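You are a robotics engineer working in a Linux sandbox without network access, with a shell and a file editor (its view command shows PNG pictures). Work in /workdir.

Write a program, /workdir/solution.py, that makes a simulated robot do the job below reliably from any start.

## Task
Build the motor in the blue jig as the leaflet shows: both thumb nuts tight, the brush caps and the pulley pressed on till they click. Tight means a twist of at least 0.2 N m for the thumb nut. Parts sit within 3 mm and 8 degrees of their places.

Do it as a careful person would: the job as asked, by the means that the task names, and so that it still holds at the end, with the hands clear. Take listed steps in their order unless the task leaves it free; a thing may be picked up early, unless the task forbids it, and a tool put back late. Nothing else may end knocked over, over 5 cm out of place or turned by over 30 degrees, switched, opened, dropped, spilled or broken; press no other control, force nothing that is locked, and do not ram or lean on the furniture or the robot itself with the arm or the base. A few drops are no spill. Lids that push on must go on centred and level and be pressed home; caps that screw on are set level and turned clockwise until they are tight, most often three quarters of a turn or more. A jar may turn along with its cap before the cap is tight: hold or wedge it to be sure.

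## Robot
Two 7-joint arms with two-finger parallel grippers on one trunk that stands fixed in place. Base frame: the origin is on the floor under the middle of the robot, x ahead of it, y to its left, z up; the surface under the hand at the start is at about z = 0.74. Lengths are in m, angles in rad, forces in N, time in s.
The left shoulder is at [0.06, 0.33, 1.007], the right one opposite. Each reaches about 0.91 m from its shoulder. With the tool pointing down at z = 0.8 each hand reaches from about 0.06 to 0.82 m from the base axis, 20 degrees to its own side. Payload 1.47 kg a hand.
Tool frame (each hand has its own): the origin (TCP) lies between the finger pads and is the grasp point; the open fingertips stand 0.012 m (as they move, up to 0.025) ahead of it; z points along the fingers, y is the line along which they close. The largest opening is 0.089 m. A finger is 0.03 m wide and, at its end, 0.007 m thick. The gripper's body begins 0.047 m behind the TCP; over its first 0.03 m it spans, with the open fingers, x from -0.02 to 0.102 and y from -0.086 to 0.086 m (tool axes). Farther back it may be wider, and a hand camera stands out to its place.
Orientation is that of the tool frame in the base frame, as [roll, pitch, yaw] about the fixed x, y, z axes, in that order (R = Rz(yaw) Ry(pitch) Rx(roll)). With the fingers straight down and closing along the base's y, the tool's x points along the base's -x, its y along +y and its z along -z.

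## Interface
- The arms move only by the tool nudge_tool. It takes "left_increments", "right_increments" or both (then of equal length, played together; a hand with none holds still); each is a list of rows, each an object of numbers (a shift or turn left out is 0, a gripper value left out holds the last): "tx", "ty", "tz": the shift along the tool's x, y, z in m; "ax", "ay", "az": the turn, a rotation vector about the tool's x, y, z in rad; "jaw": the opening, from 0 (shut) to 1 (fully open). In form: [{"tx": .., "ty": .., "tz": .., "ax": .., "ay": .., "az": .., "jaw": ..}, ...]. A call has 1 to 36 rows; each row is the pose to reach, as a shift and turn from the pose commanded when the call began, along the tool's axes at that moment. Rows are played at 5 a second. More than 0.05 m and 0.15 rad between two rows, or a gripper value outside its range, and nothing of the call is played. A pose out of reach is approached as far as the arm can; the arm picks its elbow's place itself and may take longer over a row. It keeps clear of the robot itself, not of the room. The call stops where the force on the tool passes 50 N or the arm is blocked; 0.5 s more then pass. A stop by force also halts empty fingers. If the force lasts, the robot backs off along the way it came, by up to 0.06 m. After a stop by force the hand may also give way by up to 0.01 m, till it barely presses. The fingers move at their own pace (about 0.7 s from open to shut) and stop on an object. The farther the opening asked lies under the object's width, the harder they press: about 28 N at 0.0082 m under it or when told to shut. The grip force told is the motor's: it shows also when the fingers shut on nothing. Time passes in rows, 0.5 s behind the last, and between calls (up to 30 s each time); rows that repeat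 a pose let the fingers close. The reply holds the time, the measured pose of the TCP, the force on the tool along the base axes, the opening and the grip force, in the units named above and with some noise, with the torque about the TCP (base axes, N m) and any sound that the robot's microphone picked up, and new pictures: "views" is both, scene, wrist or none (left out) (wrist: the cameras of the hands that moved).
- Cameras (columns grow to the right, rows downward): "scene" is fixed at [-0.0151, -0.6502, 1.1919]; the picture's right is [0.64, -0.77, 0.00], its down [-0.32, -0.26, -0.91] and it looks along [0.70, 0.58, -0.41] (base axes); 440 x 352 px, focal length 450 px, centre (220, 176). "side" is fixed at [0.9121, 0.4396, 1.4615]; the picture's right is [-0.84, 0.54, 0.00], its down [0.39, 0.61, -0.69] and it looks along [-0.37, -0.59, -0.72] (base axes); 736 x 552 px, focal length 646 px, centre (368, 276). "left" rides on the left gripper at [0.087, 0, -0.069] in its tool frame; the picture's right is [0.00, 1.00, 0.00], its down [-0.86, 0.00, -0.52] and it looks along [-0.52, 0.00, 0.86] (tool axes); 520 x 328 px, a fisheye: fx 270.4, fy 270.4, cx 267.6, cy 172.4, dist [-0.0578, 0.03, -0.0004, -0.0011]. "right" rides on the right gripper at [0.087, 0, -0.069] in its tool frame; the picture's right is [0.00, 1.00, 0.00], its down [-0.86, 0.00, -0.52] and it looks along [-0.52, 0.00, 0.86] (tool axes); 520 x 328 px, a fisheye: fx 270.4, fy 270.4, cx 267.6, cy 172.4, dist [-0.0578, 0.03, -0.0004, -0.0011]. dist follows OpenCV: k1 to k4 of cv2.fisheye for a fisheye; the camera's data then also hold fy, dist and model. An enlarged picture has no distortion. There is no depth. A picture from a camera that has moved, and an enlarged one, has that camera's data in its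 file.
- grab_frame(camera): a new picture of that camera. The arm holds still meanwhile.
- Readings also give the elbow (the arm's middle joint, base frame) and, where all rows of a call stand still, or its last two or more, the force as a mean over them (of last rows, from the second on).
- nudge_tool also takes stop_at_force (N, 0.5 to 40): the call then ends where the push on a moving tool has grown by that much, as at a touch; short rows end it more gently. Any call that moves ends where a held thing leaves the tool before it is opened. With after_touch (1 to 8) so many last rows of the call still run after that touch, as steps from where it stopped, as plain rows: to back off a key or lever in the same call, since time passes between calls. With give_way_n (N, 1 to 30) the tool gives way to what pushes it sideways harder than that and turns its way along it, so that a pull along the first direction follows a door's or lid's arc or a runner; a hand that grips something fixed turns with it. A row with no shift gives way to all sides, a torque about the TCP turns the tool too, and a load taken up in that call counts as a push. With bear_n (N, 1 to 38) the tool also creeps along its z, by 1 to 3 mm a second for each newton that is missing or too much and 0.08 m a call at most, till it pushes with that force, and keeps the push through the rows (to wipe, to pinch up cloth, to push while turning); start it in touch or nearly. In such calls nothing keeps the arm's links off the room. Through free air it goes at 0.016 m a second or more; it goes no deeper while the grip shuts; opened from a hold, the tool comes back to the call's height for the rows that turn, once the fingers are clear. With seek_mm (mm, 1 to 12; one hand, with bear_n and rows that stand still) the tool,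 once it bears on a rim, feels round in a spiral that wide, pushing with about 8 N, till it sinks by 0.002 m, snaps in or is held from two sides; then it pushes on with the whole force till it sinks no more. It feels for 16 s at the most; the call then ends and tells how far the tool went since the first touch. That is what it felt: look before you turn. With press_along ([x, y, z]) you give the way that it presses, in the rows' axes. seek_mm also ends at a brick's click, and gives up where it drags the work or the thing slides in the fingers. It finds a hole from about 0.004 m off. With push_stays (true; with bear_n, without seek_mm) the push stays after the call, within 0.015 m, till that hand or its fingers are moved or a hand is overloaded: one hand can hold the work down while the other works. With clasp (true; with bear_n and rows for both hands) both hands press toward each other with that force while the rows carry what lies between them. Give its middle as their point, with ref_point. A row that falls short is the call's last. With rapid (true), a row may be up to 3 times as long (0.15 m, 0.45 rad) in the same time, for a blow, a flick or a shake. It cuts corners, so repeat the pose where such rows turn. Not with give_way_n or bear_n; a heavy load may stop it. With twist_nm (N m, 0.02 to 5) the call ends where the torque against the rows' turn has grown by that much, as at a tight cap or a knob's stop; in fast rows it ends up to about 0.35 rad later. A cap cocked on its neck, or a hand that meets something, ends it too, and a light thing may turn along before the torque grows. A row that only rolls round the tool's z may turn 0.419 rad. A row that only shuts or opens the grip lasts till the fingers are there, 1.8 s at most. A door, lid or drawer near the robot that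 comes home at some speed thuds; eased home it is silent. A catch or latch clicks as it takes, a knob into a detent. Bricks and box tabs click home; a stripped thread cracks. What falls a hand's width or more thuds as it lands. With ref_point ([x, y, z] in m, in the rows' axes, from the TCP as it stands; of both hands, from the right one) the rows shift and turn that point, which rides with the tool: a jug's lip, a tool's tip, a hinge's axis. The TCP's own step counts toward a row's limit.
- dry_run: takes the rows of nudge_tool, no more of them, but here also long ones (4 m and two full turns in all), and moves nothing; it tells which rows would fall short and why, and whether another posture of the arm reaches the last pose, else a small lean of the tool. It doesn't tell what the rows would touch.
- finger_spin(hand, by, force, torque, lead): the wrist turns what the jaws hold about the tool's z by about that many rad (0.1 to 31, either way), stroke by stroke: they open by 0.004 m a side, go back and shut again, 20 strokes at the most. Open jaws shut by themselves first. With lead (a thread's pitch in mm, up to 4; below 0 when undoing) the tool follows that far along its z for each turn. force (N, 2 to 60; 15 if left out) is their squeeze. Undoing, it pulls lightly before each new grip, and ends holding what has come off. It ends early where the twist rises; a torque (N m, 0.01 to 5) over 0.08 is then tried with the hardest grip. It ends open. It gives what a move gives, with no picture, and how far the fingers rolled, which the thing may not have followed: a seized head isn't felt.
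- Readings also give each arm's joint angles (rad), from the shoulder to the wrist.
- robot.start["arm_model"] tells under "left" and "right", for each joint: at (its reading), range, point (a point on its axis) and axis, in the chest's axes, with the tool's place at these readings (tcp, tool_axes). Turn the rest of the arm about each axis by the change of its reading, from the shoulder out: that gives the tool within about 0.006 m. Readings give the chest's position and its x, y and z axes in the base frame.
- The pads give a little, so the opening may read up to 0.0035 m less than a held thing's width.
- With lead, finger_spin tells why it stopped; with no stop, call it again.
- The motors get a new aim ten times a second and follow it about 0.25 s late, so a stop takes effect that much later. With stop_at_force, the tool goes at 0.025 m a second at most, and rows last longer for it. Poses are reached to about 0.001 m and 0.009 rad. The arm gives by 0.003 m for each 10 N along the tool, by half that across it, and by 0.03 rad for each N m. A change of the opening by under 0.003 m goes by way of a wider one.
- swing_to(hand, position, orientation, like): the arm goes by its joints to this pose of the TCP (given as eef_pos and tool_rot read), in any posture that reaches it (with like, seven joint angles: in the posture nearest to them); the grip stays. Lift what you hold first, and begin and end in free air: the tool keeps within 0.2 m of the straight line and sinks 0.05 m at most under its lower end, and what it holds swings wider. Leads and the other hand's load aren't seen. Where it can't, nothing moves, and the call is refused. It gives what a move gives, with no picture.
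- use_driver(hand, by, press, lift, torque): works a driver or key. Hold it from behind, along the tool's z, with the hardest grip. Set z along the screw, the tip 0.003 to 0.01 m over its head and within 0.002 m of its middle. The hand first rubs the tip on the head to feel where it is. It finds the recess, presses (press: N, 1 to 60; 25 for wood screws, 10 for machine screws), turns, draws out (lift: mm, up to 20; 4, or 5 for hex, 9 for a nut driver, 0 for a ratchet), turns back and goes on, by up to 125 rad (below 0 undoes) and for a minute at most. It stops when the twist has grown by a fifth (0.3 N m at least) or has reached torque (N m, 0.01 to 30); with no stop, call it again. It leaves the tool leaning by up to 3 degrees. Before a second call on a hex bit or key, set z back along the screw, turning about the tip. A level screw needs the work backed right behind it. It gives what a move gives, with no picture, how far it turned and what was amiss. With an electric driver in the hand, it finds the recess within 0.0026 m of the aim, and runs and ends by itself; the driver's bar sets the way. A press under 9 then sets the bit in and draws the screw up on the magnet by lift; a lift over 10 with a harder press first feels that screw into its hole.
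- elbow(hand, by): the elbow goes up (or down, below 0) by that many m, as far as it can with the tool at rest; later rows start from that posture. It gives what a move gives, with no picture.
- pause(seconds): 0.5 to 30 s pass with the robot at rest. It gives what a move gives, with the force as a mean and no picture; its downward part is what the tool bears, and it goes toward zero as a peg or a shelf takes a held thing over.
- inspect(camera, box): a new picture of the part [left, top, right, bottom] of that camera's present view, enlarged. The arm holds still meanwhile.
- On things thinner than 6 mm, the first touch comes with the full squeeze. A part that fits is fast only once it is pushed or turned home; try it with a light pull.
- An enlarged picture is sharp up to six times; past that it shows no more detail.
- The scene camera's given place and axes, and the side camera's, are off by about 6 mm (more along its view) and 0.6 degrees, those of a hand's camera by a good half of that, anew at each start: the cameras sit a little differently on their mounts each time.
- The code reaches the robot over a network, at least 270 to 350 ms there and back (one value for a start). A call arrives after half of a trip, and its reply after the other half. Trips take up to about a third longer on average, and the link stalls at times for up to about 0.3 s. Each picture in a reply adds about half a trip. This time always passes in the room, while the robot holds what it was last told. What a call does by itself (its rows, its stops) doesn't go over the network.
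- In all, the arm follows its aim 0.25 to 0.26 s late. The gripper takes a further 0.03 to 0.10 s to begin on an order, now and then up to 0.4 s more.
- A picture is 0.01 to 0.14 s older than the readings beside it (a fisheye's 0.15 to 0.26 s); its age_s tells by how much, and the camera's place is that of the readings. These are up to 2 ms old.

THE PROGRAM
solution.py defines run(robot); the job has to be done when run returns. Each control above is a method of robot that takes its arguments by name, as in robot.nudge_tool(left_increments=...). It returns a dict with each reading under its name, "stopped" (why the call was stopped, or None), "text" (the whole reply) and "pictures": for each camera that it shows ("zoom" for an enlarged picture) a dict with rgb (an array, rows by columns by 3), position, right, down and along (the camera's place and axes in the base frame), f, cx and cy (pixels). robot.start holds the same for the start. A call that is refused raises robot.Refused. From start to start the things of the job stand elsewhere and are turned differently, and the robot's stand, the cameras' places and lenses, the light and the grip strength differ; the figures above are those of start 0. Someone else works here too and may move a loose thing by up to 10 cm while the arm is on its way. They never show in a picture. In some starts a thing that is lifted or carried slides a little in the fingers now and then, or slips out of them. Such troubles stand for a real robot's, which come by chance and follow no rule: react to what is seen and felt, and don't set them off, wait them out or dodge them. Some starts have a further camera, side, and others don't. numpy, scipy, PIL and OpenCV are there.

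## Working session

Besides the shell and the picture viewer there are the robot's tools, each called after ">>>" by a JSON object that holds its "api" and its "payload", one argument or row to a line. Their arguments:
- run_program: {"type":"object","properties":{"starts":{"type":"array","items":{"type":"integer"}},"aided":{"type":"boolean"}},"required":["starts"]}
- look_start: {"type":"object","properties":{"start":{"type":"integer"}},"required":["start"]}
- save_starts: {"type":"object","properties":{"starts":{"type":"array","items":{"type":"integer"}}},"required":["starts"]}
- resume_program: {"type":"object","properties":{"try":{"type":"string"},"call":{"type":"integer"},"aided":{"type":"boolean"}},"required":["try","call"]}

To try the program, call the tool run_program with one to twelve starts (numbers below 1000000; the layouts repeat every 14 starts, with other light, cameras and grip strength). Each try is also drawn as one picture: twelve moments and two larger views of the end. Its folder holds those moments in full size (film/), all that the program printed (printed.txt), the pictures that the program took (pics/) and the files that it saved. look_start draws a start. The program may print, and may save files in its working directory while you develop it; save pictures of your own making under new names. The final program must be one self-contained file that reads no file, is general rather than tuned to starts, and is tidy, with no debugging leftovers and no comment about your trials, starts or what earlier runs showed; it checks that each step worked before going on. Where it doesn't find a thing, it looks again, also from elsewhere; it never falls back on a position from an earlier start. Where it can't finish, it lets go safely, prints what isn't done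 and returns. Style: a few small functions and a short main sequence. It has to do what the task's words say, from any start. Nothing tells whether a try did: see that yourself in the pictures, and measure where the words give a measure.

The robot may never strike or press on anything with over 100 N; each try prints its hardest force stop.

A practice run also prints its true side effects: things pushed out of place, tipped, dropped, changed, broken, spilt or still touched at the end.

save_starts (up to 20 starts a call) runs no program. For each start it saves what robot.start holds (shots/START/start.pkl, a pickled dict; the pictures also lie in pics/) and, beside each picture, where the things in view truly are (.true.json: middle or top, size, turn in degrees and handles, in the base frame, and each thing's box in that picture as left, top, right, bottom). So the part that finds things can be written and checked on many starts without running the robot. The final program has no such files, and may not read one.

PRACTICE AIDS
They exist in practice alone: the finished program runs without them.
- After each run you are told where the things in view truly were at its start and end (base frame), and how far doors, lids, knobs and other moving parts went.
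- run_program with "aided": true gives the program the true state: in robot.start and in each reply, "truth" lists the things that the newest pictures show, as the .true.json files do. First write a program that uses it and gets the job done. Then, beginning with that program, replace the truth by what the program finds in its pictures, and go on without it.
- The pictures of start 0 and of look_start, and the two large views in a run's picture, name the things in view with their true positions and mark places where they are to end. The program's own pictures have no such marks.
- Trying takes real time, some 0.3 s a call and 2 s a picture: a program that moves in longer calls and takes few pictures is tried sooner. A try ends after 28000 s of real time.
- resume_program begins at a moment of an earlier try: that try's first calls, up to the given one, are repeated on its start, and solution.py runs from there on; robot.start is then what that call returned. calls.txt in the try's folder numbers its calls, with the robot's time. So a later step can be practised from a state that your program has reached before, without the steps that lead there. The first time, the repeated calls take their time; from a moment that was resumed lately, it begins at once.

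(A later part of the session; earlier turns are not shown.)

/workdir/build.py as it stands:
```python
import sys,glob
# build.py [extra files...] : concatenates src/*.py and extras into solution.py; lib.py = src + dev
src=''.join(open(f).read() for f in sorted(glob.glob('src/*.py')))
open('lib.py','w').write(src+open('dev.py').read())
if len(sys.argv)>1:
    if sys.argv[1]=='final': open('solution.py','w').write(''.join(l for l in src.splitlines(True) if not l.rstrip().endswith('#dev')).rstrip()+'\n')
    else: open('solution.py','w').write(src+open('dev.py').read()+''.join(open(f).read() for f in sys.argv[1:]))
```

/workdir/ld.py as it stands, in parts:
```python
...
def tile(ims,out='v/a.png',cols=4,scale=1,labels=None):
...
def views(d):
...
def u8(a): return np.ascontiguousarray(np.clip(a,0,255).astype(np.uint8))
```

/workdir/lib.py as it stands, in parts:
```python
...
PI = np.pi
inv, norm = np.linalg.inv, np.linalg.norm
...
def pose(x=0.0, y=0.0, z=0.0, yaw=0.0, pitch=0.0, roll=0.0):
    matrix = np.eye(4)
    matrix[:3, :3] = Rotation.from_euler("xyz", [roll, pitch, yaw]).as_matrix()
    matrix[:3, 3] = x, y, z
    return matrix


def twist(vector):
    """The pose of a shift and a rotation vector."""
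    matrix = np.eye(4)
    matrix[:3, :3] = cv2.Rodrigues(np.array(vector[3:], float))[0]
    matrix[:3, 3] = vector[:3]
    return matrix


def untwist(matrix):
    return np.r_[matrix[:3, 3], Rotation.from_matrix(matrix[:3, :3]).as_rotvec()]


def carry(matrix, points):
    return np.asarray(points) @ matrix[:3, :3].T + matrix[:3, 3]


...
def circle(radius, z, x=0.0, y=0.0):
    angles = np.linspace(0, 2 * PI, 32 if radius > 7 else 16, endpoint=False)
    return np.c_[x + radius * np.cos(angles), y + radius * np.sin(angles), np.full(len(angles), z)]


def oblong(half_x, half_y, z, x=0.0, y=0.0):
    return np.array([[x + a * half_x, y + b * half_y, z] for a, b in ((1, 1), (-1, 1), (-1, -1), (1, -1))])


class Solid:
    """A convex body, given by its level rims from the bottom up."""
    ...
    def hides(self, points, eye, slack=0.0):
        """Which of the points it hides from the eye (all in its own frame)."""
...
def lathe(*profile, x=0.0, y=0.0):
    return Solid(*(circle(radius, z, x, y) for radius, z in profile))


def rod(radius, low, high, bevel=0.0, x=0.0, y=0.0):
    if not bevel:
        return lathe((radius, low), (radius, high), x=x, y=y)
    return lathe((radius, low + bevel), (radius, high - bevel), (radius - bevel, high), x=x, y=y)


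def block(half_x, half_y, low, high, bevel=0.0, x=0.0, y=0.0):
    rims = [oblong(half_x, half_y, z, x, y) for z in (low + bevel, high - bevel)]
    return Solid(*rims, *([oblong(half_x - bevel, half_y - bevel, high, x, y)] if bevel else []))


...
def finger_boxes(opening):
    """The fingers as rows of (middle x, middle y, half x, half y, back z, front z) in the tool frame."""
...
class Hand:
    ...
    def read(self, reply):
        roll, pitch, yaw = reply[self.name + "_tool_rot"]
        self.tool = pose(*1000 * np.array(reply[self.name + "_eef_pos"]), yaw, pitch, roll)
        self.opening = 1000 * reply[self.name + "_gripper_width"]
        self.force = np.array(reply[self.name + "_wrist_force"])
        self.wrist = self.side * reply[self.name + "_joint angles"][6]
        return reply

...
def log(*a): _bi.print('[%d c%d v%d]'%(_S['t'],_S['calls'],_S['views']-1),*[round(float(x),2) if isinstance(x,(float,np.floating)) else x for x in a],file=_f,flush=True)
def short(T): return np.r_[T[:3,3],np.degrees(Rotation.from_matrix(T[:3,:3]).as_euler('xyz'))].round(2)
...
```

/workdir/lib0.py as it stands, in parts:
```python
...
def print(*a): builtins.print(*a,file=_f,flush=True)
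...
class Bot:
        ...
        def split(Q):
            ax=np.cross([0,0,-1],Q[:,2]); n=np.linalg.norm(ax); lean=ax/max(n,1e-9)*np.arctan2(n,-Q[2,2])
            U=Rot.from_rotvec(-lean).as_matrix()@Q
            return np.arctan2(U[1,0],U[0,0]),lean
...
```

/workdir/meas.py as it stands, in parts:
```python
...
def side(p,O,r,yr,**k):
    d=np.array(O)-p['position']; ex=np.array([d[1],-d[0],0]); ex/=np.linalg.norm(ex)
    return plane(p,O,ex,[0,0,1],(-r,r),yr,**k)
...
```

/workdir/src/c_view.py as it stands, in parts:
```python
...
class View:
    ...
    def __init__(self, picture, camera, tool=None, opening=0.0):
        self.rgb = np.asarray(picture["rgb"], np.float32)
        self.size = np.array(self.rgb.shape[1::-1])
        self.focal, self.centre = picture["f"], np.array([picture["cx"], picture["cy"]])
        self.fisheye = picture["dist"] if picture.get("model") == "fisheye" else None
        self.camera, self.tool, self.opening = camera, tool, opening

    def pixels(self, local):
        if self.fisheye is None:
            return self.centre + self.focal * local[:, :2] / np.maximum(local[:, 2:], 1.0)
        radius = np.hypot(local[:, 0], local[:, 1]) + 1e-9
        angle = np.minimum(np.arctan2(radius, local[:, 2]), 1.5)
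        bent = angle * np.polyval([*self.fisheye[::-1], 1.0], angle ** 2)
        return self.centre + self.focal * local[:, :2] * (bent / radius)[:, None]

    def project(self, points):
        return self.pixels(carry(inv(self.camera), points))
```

View /workdir/v/a.png

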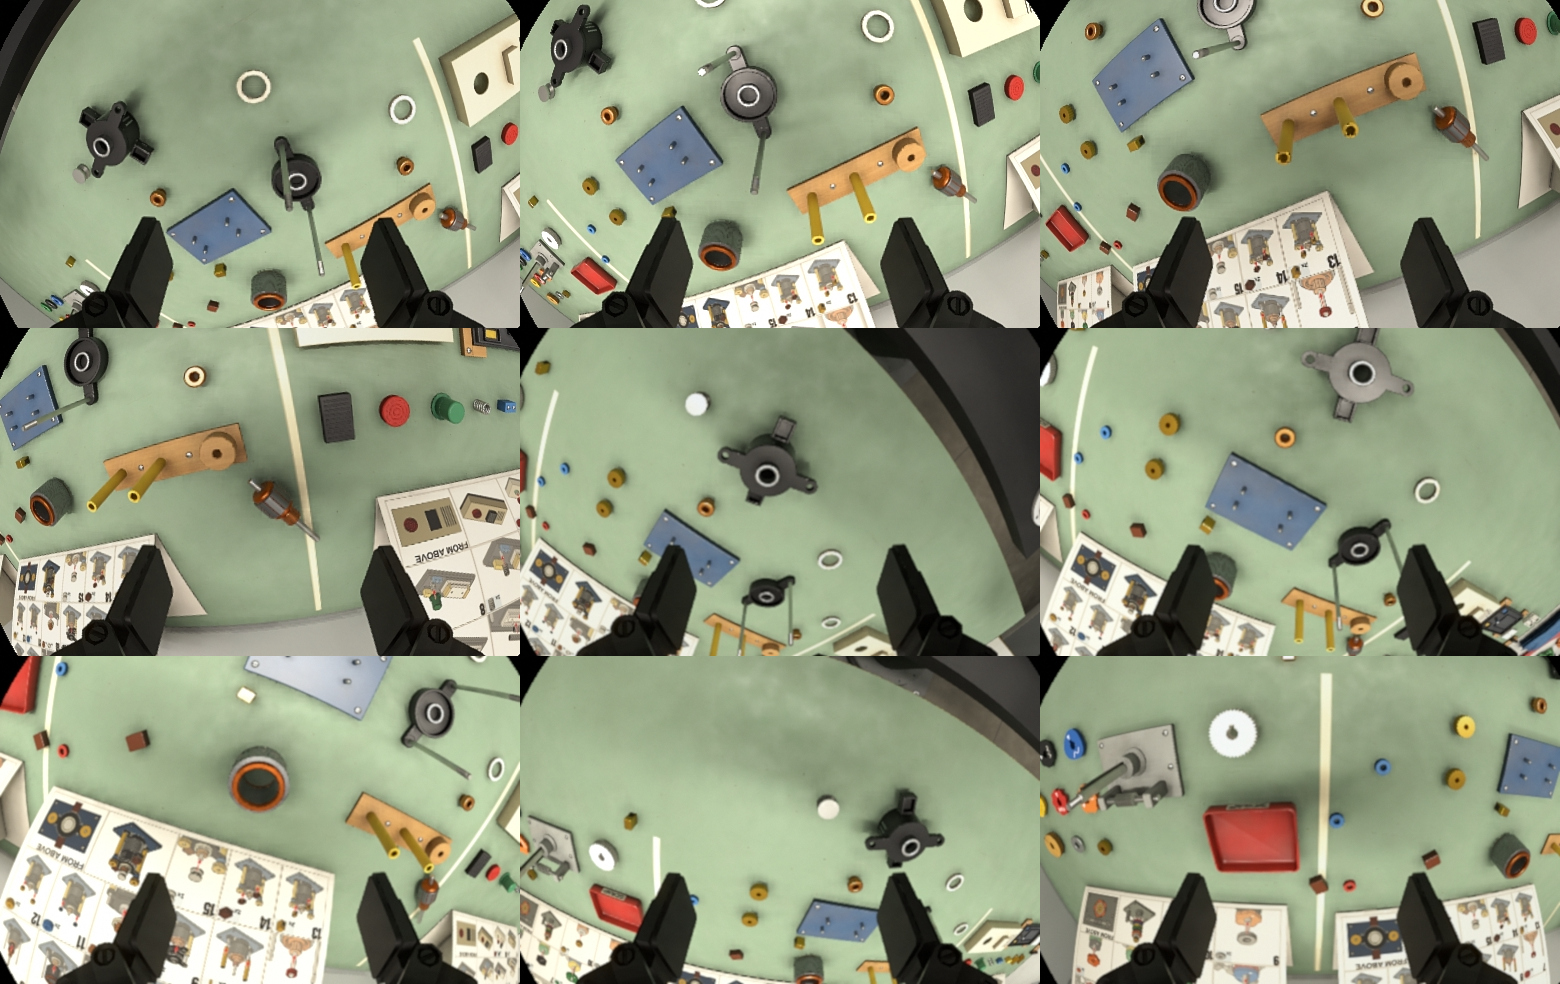

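```bash
cd /workdir; cat > src/b_parts.py <<'E'
# ---------------------------------------------------------------- the parts

@dataclass(eq=False)
class Kind:
    """The shape and look of a kind of part, and how it is gripped."""
    name: str
    solids: list
    marks: list                 # further edges that show from above, such as bores
    patch: np.ndarray           # points of its surface that show its colour
    colour: str
    width: float = 0.0          # across the fingers
    grip_height: float = 0.0    # of the fingertips over its foot
    grip_yaws: tuple = ()       # where the camera may point, in its own frame; none for a round part
    max_lean: float = 0.0       # of the hand that fits it into the motor
    lead_in: float = 9.0        # how far over its place it first meets the motor

    def __post_init__(self):
        self.corners = np.vstack([solid.corners for solid in self.solids])
        self.height = self.corners[:, 2].max()
        self.middle = np.array([0.0, 0.0, self.height / 2])
        self.radius = norm(self.corners[:, :2], axis=1).max()
        self.size = norm(self.corners - self.middle, axis=1).max()


STUD, BRUSH = 46.0, 40.5
BOTH = (-1, 1)


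def ring_kind(name, radius, bore, colour, **more):
    return Kind(name, [rod(radius, 0, 8, 0.8)], [circle(bore, 7.2), circle(bore + 0.8, 8)],
                circle((radius + bore) / 2, 8), colour, 2 * radius, **more)


JIG = Kind("jig", [block(65, 42, 0, 10, 0.9)],
           [circle(3.9, 10, 57 * a, 34 * b) for a in BOTH for b in BOTH], circle(20, 10), "blue")
SOCKET = Kind("socket", [rod(19, 5, 19, 1)], [circle(4.6, 18), circle(5.6, 19)], circle(12, 19), "wood")
STUDDED_BELL = Kind(
    "studded end bell",
    [rod(29, 0, 18, 0.6), Solid(*(np.vstack([circle(7.5, z, STUD)[np.r_[24:32, 0:9]], circle(7.5, z, -STUD)[8:25]])
                                  for z in (0.5, 9.7)))]
    + [lathe((3, 10), (3, 118.5), (1.8, 120), x=STUD * side) for side in BOTH],
    [circle(25.5, 17.7), circle(11.7, 17), circle(8.5, 17)], circle(19, 10), "black")
TOP_BELL = Kind(
    "top end bell",
    [rod(29, 0, 39, 0.6), rod(12, 38, 49, 1)] + [solid for side in BOTH for solid in (
        rod(8, 31, 39, x=STUD * side), block(6.5, 7.5, 31, 39, x=34.5 * side),
        block(9.3, 11.3, 6, 21.7, y=BRUSH * side))],
    [circle(8.5, 48)] + [mark for side in BOTH for mark in (
        circle(4.1, 39, STUD * side), oblong(6.6, 8.6, 21.7, y=BRUSH * side))], circle(21, 39), "black")
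BUSH = Kind("bronze bush", [rod(8, 0.5, 9), rod(11, 9, 18, 1)], [circle(4.4, 17), circle(5.6, 18)],
            circle(8, 18), "bronze")
OIL_RING = ring_kind("oil ring", 17.5, 12.6, "white")
COLLAR = ring_kind("thrust collar", 9, 4.5, "red")
WASHER = ring_kind("thick washer", 9, 3.6, "blue")
FIELD_RING = Kind("field ring", [rod(29, 6, 46, 0.6), rod(24.5, 0, 52, 1.5)], [circle(18.7, 50.5), circle(20, 52)],
                  circle(21.6, 52), "copper")
ARMATURE = Kind(
    "armature",
    [rod(4, 0, 118, 1), lathe((16.5, 18), (17.5, 19), (17.5, 47), (16.5, 48)), lathe((11, 12), (15, 16), (15, 18)),
     lathe((15, 48), (15, 51), (10, 56)), rod(10, 55, 72, 0.8)],
    [], np.vstack([circle(13.5, 53), circle(10, 62)]), "copper")
SLEEVE = Kind("stud sleeve", [rod(6.5, 0, 79, 0.8)], [circle(3.6, 78.2), circle(4.4, 79)],
              np.vstack([circle(6.5, z) for z in (30, 50, 70)] + [circle(5, 79)]), "brass")
NUT = Kind("thumb nut", [rod(12.6, 4, 15), rod(9, 0, 4)], [circle(3.35, 15)], circle(8, 15), "brass")
CARTRIDGE = Kind("brush cartridge", [block(8, 6, 0, 20, 0.8)], [], circle(3, 20), "brass")
CAP = Kind("brush cap", [block(11.3, 9.3, 0, 14, 0.8)], [], circle(5, 14), "brown")
PULLEY = Kind("pulley", [lathe((12, 0), (12, 3), (8, 7)), rod(8, 7, 9), lathe((8, 9), (12, 13), (12, 16))], [],
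              circle(7, 16), "grey")


E
cat >> src/c_view.py <<'E'
E
python3 - <<'E'
t=open('src/c_view.py').read().rstrip()+'''

    def colours(self, pixels):
        """The picture's colours at a table of pixel places."""
        return cv2.remap(self.rgb, pixels.astype(np.float32), None, cv2.INTER_LINEAR, borderMode=cv2.BORDER_REPLICATE)

    def frames(self, pixels):
        inside = np.all((pixels > 3) & (pixels < self.size - 4), axis=1)
        return inside if self.fisheye is None else inside & (norm(pixels - self.centre, axis=1) < 0.93 * self.focal)

    def shows(self, points, things=(), slack=0.3):
        """Which points are in the picture, and behind neither the fingers nor the things (kind, pose)."""
        seen = self.frames(self.project(points))
        screens = [(solid, place) for kind, place in things for solid in kind.solids]
        for solid, place in screens + [(solid, self.tool) for solid in self.fingers]:
            back = inv(place)
            seen[seen] = ~solid.hides(carry(back, points[seen]), carry(back, self.camera[:3, 3]),
                                      np.broadcast_to(slack, len(points))[seen])
        return seen

    def scale(self, point):
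        """Pixels to the mm at a point."""
        local = carry(inv(self.camera), point)
        return self.focal / (local[2] if self.fisheye is None else norm(local))


def outline(view, kind, place, others=()):
    """Points on the edges that the view should show of a part (in its own frame), with their normals in the picture."""
    pieces = [(rim, np.roll(rim, -1, axis=0), 0.3) for solid in kind.solids for rim in solid.rims]
    if carry(inv(place), view.camera[:3, 3])[2] > kind.height:
        pieces += [(mark, np.roll(mark, -1, axis=0), 3.0) for mark in kind.marks]
    for solid in kind.solids:
        hull = cv2.convexHull(view.project(carry(place, solid.corners)).astype(np.float32), returnPoints=False)[:, 0]
        a, b = solid.corners[hull], solid.corners[np.roll(hull, -1)]
        flanks = abs(a[:, 2] - b[:, 2]) > 2
        pieces.append((a[flanks], b[flanks], 0.3))
    begin, end = (np.vstack([piece[k] for piece in pieces]) for k in (0, 1))
    slack = np.concatenate([np.full(len(piece[0]), piece[2]) for piece in pieces])
    lengths = norm(end - begin, axis=1)
    steps = (np.arange(600) + 0.5) * lengths.sum() / 600
    index = np.searchsorted(np.cumsum(lengths), steps)
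    along = (end - begin)[index] / lengths[index, None]
    points = end[index] - along * (np.cumsum(lengths)[index] - steps)[:, None]
    seen = view.shows(carry(place, points), [(kind, place), *others], slack[index])
    points, along = points[seen], along[seen]
    tangents = view.project(carry(place, points + 0.1 * along)) - view.project(carry(place, points))
    return points, tangents[:, ::-1] * [1, -1] / (norm(tangents, axis=1)[:, None] + 1e-12)


class Edges:
    """What a view shows across the expected edges of a part, up to a span to either side."""

    def __init__(self, view, kind, place, span, others=()):
        self.view = view
        self.points, self.normals = outline(view, kind, place, others)
        if len(self.points) < 20:
            return
        self.scale = view.scale(carry(place, kind.middle))
        self.step = max(0.5, span * self.scale / 16)
        self.half = int(span * self.scale / self.step) + 5
        self.spots = view.project(carry(place, self.points))
        across = self.step * np.arange(-self.half, self.half + 1)
        shades = np.log(view.colours(self.spots[:, None] + self.normals[:, None] * across[:, None]) + 25)
        slope = norm(ndimage.gaussian_filter1d(shades, 1.3, axis=1, order=1, mode="nearest"), axis=2)
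        self.strength = slope / (slope + 0.06)

    def shift(self, place, camera=None):
        """How many pixels each point moves along its normal for another pose of the part or the camera."""
        local = carry(inv(self.view.camera if camera is None else camera) @ place, self.points)
        return np.sum((self.view.pixels(local) - self.spots) * self.normals, axis=1)

    def nearest(self):
        """For each point, how many pixels off the nearest clear edge lies, and how strong that is."""
        left, middle, right = self.strength[:, :-2], self.strength[:, 1:-1], self.strength[:, 2:]
        offsets = np.arange(1 - self.half, self.half) + (right - left) / (4 * middle - 2 * left - 2 * right + 1e-9)
        peaks = np.where((middle > left) & (middle >= right), middle, 0.0)
        best = np.arange(len(peaks)), np.argmax(peaks / (1 + (offsets / 4) ** 2), axis=1)
        return np.where(peaks[best] > 0, offsets[best] * self.step, 99.0), peaks[best]


ON_TABLE = np.eye(6)[[0, 1, 5]]


def fit(views, kind, place, ways=ON_TABLE, spans=(4.0, 1.5, 0.6), others=()):
    """Lays a part's edges on those in the views, by shifts and turns about its middle (rows of ways).

    Returns the pose, and the share of its edges that the views bear out.
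    """
    if not kind.grip_yaws:
        ways = ways[abs(ways[:, 3:] @ place[:3, 2]) < 0.9]
    ways = ways / [1, 1, 1, kind.size, kind.size, kind.size]

    def moved(amounts):
        centre = pose(*carry(place, kind.middle))
        return centre @ twist(amounts @ ways) @ inv(centre) @ place

    for span in spans:
        found = [edges for view in views if len((edges := Edges(view, kind, place, span, others)).points) >= 20]
        if not found:
            return place, 0.0
        slopes = [np.array([edges.shift(moved(0.1 * way)) / 0.1 for way in np.eye(len(ways))]) for edges in found]
        trials = np.array(list(itertools.product(np.linspace(-span, span, 17 - 2 * len(ways)), repeat=len(ways))))
        merit = 0.0
        for edges, slope in zip(found, slopes):
            columns = np.clip(np.rint(trials @ slope / edges.step).astype(int) + edges.half, 0, 2 * edges.half)
            merit = merit + edges.strength[np.arange(len(edges.points)), columns].sum(axis=1)
        place = moved(trials[np.argmax(merit)])
    found = [edges for view in views if len((edges := Edges(view, kind, place, 0.4, others)).points) >= 20]
    if not found:
        return place, 0.0
    slope = np.hstack([[edges.shift(moved(0.1 * way)) / 0.1 for way in np.eye(len(ways))] for edges in found]).T
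    offsets, strength = np.hstack([edges.nearest() for edges in found])
    play = np.concatenate([np.full(len(edges.points), max(1.0, 0.3 * edges.scale)) for edges in found])
    amounts = np.zeros(len(ways))
    for _ in range(6):
        weights = strength / (1 + ((offsets - slope @ amounts) / play) ** 2) ** 2
        amounts = np.linalg.solve(slope.T * weights @ slope + 0.1 * np.eye(len(ways)), slope.T @ (weights * offsets))
    return moved(amounts), np.mean((abs(offsets - slope @ amounts) < play) & (strength > 0.2))


'''
t=t.replace("        self.camera, self.tool, self.opening = camera, tool, opening\n","""        self.camera, self.tool = camera, tool
        self.fingers = [block(half_x, half_y, back, front, x=x, y=y)
                        for x, y, half_x, half_y, back, front in (finger_boxes(opening) if tool is not None else ())]
""")
open('src/c_view.py','w').write(t)
t=open('src/b_parts.py').read()
t=t.replace('circle(20, 10), "blue")','circle(20, 10), "blue", grip_yaws=(0, PI))').replace('10), "black")','10), "black",\n    grip_yaws=(0, PI))').replace('39), "black")','39), "black",\n    grip_yaws=(0, PI))').replace('20), "brass")','20), "brass", grip_yaws=(0, PI))').replace('"brown")','"brown", grip_yaws=(0, PI))')
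open('src/b_parts.py','w').write(t)
E
cat >> ld.py <<'E'
def draw(v,items,others=(),zoom=1,crop=None,gamma=1):
    import lib
    im=cv2.resize(u8(255*(v.rgb/255)**gamma),None,fx=zoom,fy=zoom,interpolation=cv2.INTER_CUBIC); allp=[]
    for k,(kind,T) in enumerate(items):
        X,n=lib.outline(v,kind,T,others); uv=(v.project(lib.carry(T,X))+.5)*zoom-.5; allp.append(uv)
        for u in uv: cv2.circle(im,tuple(np.rint(u*16).astype(int)),10,(255,0,255),-1,cv2.LINE_AA,4)
    if crop:
        c=np.vstack(allp); c=(c.min(0)+c.max(0))/2; im=cv2.getRectSubPix(im,(crop,crop),tuple(map(float,c)))
    return im
def sdir(s): return ('runs/008_start%d' if s in(0,1,7) else 'runs/009_start%d')%s
E
python3 build.py; cat > t.py <<'E'
from ld import *
from lib import *
import re,time
def solve_mount(views,mount,guess):
    places=[max((fit([v],JIG,guess@pose(yaw=y),spans=(16,6)) for y in (0,)),key=lambda r:r[1])[0] for v in views]
    places=[fit([v],JIG,p,np.eye(6)[[0,1,2,5]],spans=(3,))[0] for v,p in zip(views,places)]
    jig=places[0]
    for _ in range(3):
        found=[Edges(v,JIG,p,.4) for v,p in zip(views,places)]; near=[e.nearest() for e in found]
        def res(x): return np.concatenate([(e.shift(jig@pose(*x[6:]),e.view.tool@mount@twist(x[:6]))-o)*(s>.2) for e,(o,s) in zip(found,near)])
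        r=least_squares(res,np.zeros(10),loss='soft_l1' if _==0 else 'cauchy',f_scale=.7,x_scale='jac')
        mount=mount@twist(r.x[:6]); jig=jig@pose(*r.x[6:]); places=[jig]*len(views)
        for v in views: v.camera=v.tool@mount
    return mount,jig
if __name__=='__main__':
  C={}
  for s in range(14):
    V=views(sdir(s)); o=open(sdir(s)+'/out.txt').read()
    J=np.array(re.search(r'jig \[(.*?)\]',o)[1].split(),float)
    for h in('left','right'):
        vs=[V[i] for i in eval(re.search(r'cal %s (.*)'%h,o)[1])]; m0=inv(vs[0].tool)@vs[0].camera; t=time.time()
        m,j=solve_mount(vs,m0,pose(J[0],J[1],740,PI/2)); t=time.time()-t; C[s,h]=m,j
        F=[fit([v],JIG,j,spans=(.6,)) for v in vs]
        print(s,h[0],untwist(inv(m0)@m)*[1,1,1,1e3,1e3,1e3],short(j)[[0,1,2,5]],np.std([f[0][:2,3] for f in F],axis=0),round(min(f[1] for f in F),2),round(t,1))
    if s==1: tile([draw(v,[(JIG,j)],zoom=1.8) for v in vs[1:3]])
  pickle.dump(C,open('cals.pkl','wb'))
E
python3 t.py
```

```text
0 l [-0.49 -1.05  1.62 -4.76 -2.05  2.8 ] [ 564.09 -145.    739.72   89.97] [0.12 0.11] 0.72 0.6
0 r [ 0.03 -2.4  -2.96  4.58 -5.71 -7.09] [ 563.85 -144.77  740.27   90.15] [0.11 0.11] 0.72 0.7
1 l [-0.   -5.38 -1.69 -6.21 -1.98 -5.8 ] [564.07 -44.76 739.4   90.02] [0.16 0.11] 0.68 0.8
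1 r [-0.17 -0.18  2.7  -4.14 -4.74  0.9 ] [563.88 -44.68 740.71  90.08] [0.11 0.32] 0.64 0.8
2 l [-0.45 -0.82  1.82 -3.43  5.12  1.23] [563.97 -94.45 738.9   90.03] [0.2  0.08] 0.73 0.5
2 r [-2.13 -2.8  -4.94 -5.01 -0.3  -3.4 ] [563.9  -94.38 739.95  90.09] [0.09 0.22] 0.71 0.6
3 l [-1.74  0.89  5.83 -4.13 -2.35 -0.59] [564.17 -45.16 739.7   89.98] [0.16 0.09] 0.68 0.8
3 r [  1.42   3.64   1.25 -11.61  -3.24   4.32] [564.22 -44.97 740.26  90.09] [0.12 0.16] 0.69 0.7
4 l [ 1.33 -0.37 -1.17 -9.64 -0.63 -4.7 ] [564.05   5.15 739.27  89.97] [0.12 0.19] 0.71 0.7
4 r [ 2.24 -0.27  0.53 -5.48  1.48  3.27] [564.07   5.39 740.07  90.02] [0.33 0.23] 0.66 0.7
5 l [-1.33 -1.85 -0.55 -2.79  1.2  -7.07] [564.03  55.28 739.94  90.15] [0.04 0.18] 0.69 0.6
5 r [ 0.12 -2.01  0.73 -7.74  3.2  -1.77] [563.97  55.38 740.2   90.16] [0.26 0.19] 0.69 0.5
6 l [ 3.7  -6.15 -5.34 -6.78  0.78 -0.97] [563.82  54.86 739.52  89.92] [0.08 0.22] 0.76 0.6
6 r [-1.56 -2.32  4.67 -2.56 -2.09 -2.4 ] [563.76  54.9  740.4   90.07] [0.27 0.09] 0.73 0.5
7 l [-0.73 -0.34  4.79 -0.24 12.57 -3.86] [564.11 -94.81 739.3   90.01] [0.14 0.09] 0.78 0.6
7 r [ 1.11 -0.87 -3.37  0.41 -1.21  2.08] [564.2  -94.58 739.38  90.11] [0.16 0.17] 0.68 0.5
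8 l [-0.99 -2.91  4.49 -0.07  5.04 -2.63] [ 564.35 -144.69  739.19   90.03] [0.15 0.07] 0.7 0.5
8 r [-0.7  -0.62 -4.15 -0.93 -0.13 -0.31] [ 564.21 -144.57  740.42   90.08] [0.1  0.17] 0.62 0.5
9 l [ 2.99 -0.37  1.8  -3.16 -0.03  6.47] [564.09   5.48 740.17  90.05] [0.23 0.05] 0.75 0.5
9 r [ 1.38 -6.89 -2.26 -2.75 -2.68  2.82] [564.24   5.42 740.19  90.03] [0.22 0.12] 0.65 0.6
10 l [-3.38 -4.37  7.92 -4.44  3.38 -6.02] [ 614.28 -194.55  739.36   89.98] [0.13 0.22] 0.62 0.6
10 r [ 4.06 -0.31  3.7  -2.94 -0.97 -0.73] [ 613.81 -194.25  740.26   90.12] [0.1  0.18] 0.71 0.5
11 l [ 1.78  0.14  1.42  0.89 -2.65 -0.55] [564.29 -94.82 739.54  89.95] [0.1  0.25] 0.73 0.5
11 r [-0.05  1.08  4.14 -5.67 -6.63  2.62] [564.09 -94.69 740.9   90.1 ] [0.15 0.32] 0.76 0.5
12 l [-2.51  0.51  1.83  0.48  1.03  0.28] [614.1    5.36 739.34  90.01] [0.14 0.15] 0.73 0.5
12 r [ 3.79 -1.71  7.62 -1.85  1.49  1.5 ] [614.04   5.56 740.95  90.09] [0.23 0.36] 0.7 0.6
13 l [ 0.06 -0.   -2.64 -0.89 -4.41 -3.16] [564.03   5.13 739.78  89.99] [0.15 0.09] 0.77 0.5
13 r [-1.49  2.53 -2.79  0.98 -3.95 -2.54] [564.2    5.27 739.24  90.31] [0.34 0.31] 0.57 0.5
```

View /workdir/v/a.png

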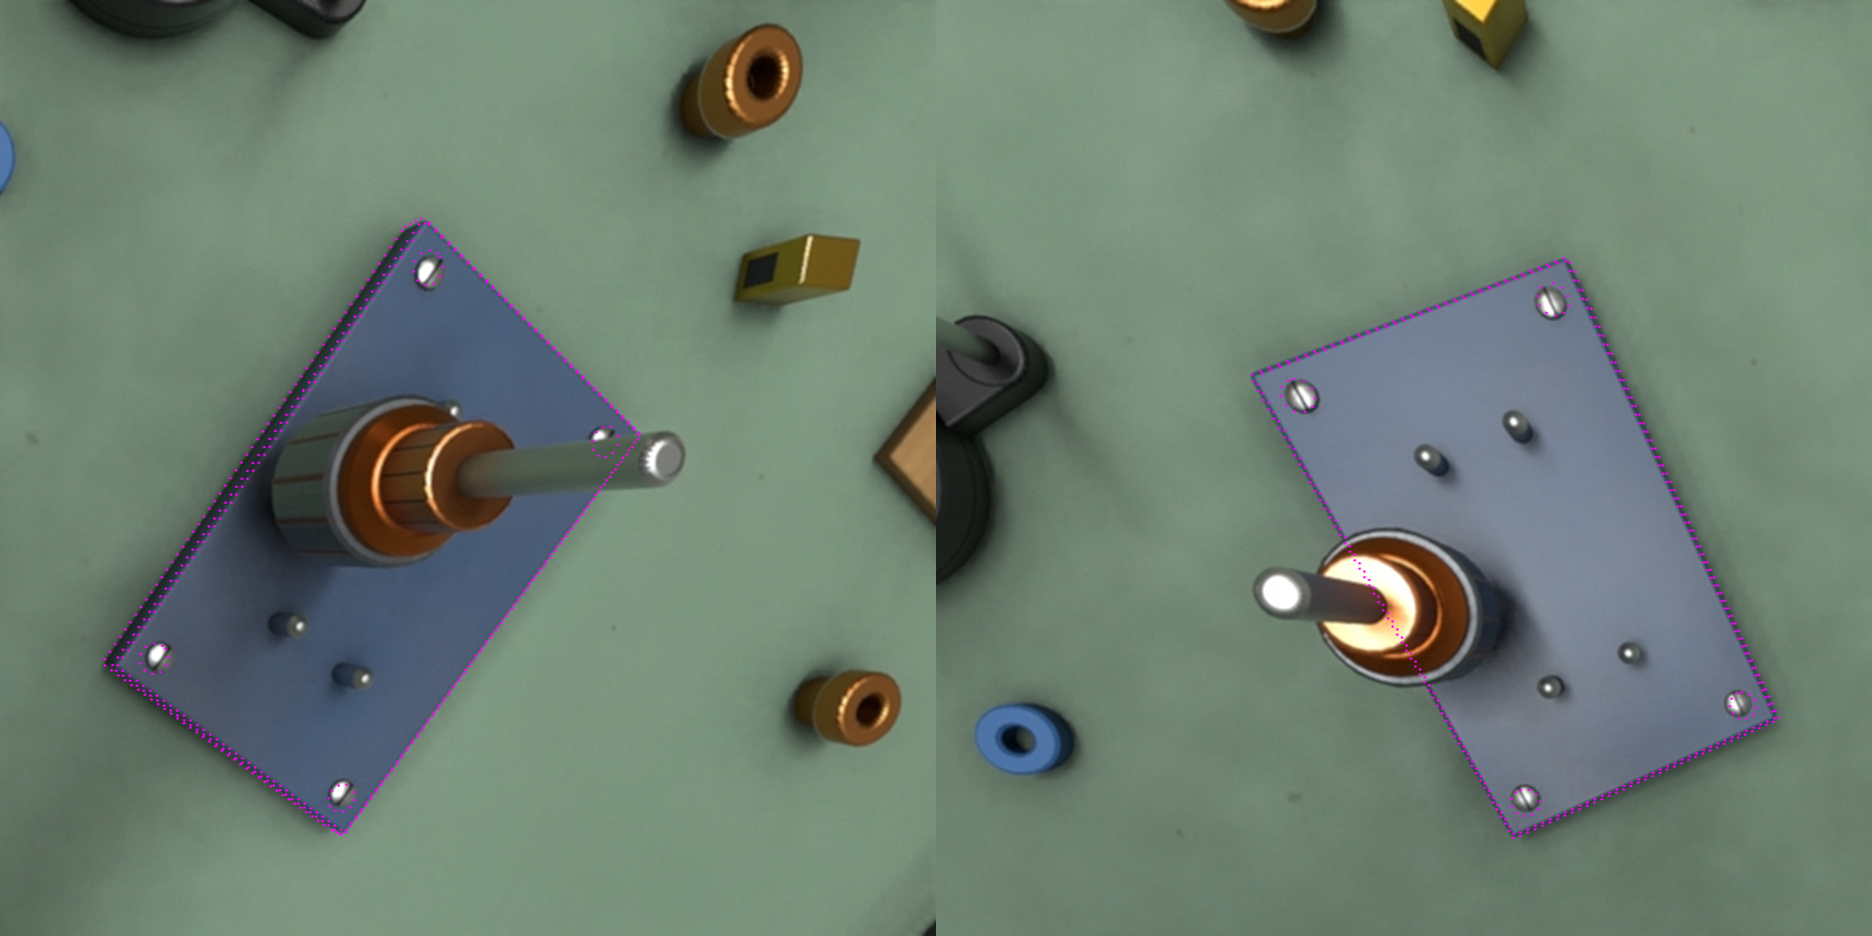

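```bash
cd /workdir; cp t.py calt.py; python3 - <<'E'
t=open('src/c_view.py').read()
t=t.replace('''        self.focal, self.centre = picture["f"], np.array([picture["cx"], picture["cy"]])
''','''        self.focal, self.centre = picture["f"], np.array([picture["cx"], picture["cy"]]) - 0.5
''')
open('src/c_view.py','w').write(t)
E
python3 build.py; cat > t.py <<'E'
import calt
from calt import *
D={}
for s in range(14):
    V=views(sdir(s)); o=open(sdir(s)+'/out.txt').read()
    J=np.array(re.search(r'jig \[(.*?)\]',o)[1].split(),float)
    for h in('left','right'):
        vs=[V[i] for i in eval(re.search(r'cal %s (.*)'%h,o)[1])]; D[s,h]=vs,inv(vs[0].tool)@vs[0].camera,J
scr=lambda r,z:[circle(r,z,57*a,34*b) for a in BOTH for b in BOTH]
for name,sol,mk in [('orig',[block(65,42,0,10,.9)],scr(3.9,10)),('rim',[block(65,42,9.1,9.2)],[]),('rim+b',[block(65,42,.8,9.2)],[]),('rim+b+s',[block(65,42,.8,9.2)],scr(3.6,10.2)),('rim+b+s',[block(65,42,0,9.2)],scr(3.6,10.2)),('bev.6',[block(65,42,0,10,.6)],scr(3.6,10.2)),('rim+s',[block(65,42,9.1,9.2)],scr(3.6,10.2)),('rim-+s',[block(64.85,41.85,9.1,9.2)],scr(3.6,10.2))]:
    K=calt.JIG=Kind('jig',sol,mk,circle(20,10),'blue',grip_yaws=(0,PI)); R=[]
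    for (s,h),(vs,m0,J) in D.items():
        for v in vs: v.camera=v.tool@m0
        m,j=solve_mount(vs,m0,pose(J[0],J[1],740,PI/2)); F=[fit([v],K,j,spans=(.6,)) for v in vs]
        R.append([(j[0,3]-14+25)%50-25,(j[1,3]-5+25)%50-25,j[2,3]-740,short(j)[5]-90,norm(np.std([f[0][:2,3] for f in F],axis=0)),np.mean([f[1] for f in F]),*untwist(inv(m0)@m)*[1,1,1,1e3,1e3,1e3]])
    print(name,np.mean(R,0),np.std(R,0)[:4])
E
python3 t.py
```

```text
orig [ 0.05  0.29 -0.07  0.07  0.24  0.78  0.05 -1.36  0.88 -2.89 -0.52 -1.08] [0.17 0.22 0.56 0.08]
rim [ 0.21  0.28 -0.17  0.1   0.43  0.9  -1.16 -2.69  0.28 -7.2   3.07 -0.09] [0.26 0.26 1.14 0.12]
rim+b [ 0.2   0.29 -0.24  0.08  0.39  0.87 -1.05 -2.21  0.56 -5.87  2.74 -0.19] [0.33 0.3  1.23 0.12]
rim+b+s [ 0.2   0.28 -0.19  0.09  0.37  0.83 -1.17 -2.    0.38 -5.29  3.14 -0.25] [0.32 0.28 1.12 0.09]
rim+b+s [ 0.25  0.26 -0.06  0.07  0.44  0.84 -1.07 -2.69  0.11 -7.52  2.81  0.29] [0.26 0.21 1.1  0.11]
bev.6 [ 0.04  0.34 -0.08  0.12  0.3   0.81 -0.31 -1.5   0.37 -3.74  0.74 -1.38] [0.18 0.25 0.84 0.11]
rim+s [ 0.17  0.3  -0.09  0.11  0.4   0.86 -1.18 -2.69  0.13 -7.29  3.18 -0.22] [0.24 0.27 1.02 0.1 ]
rim-+s [ 0.03  0.31  0.44  0.15  0.37  0.86 -0.86 -1.89  0.09 -5.3   2.41 -0.87] [0.22 0.31 0.97 0.11]
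```

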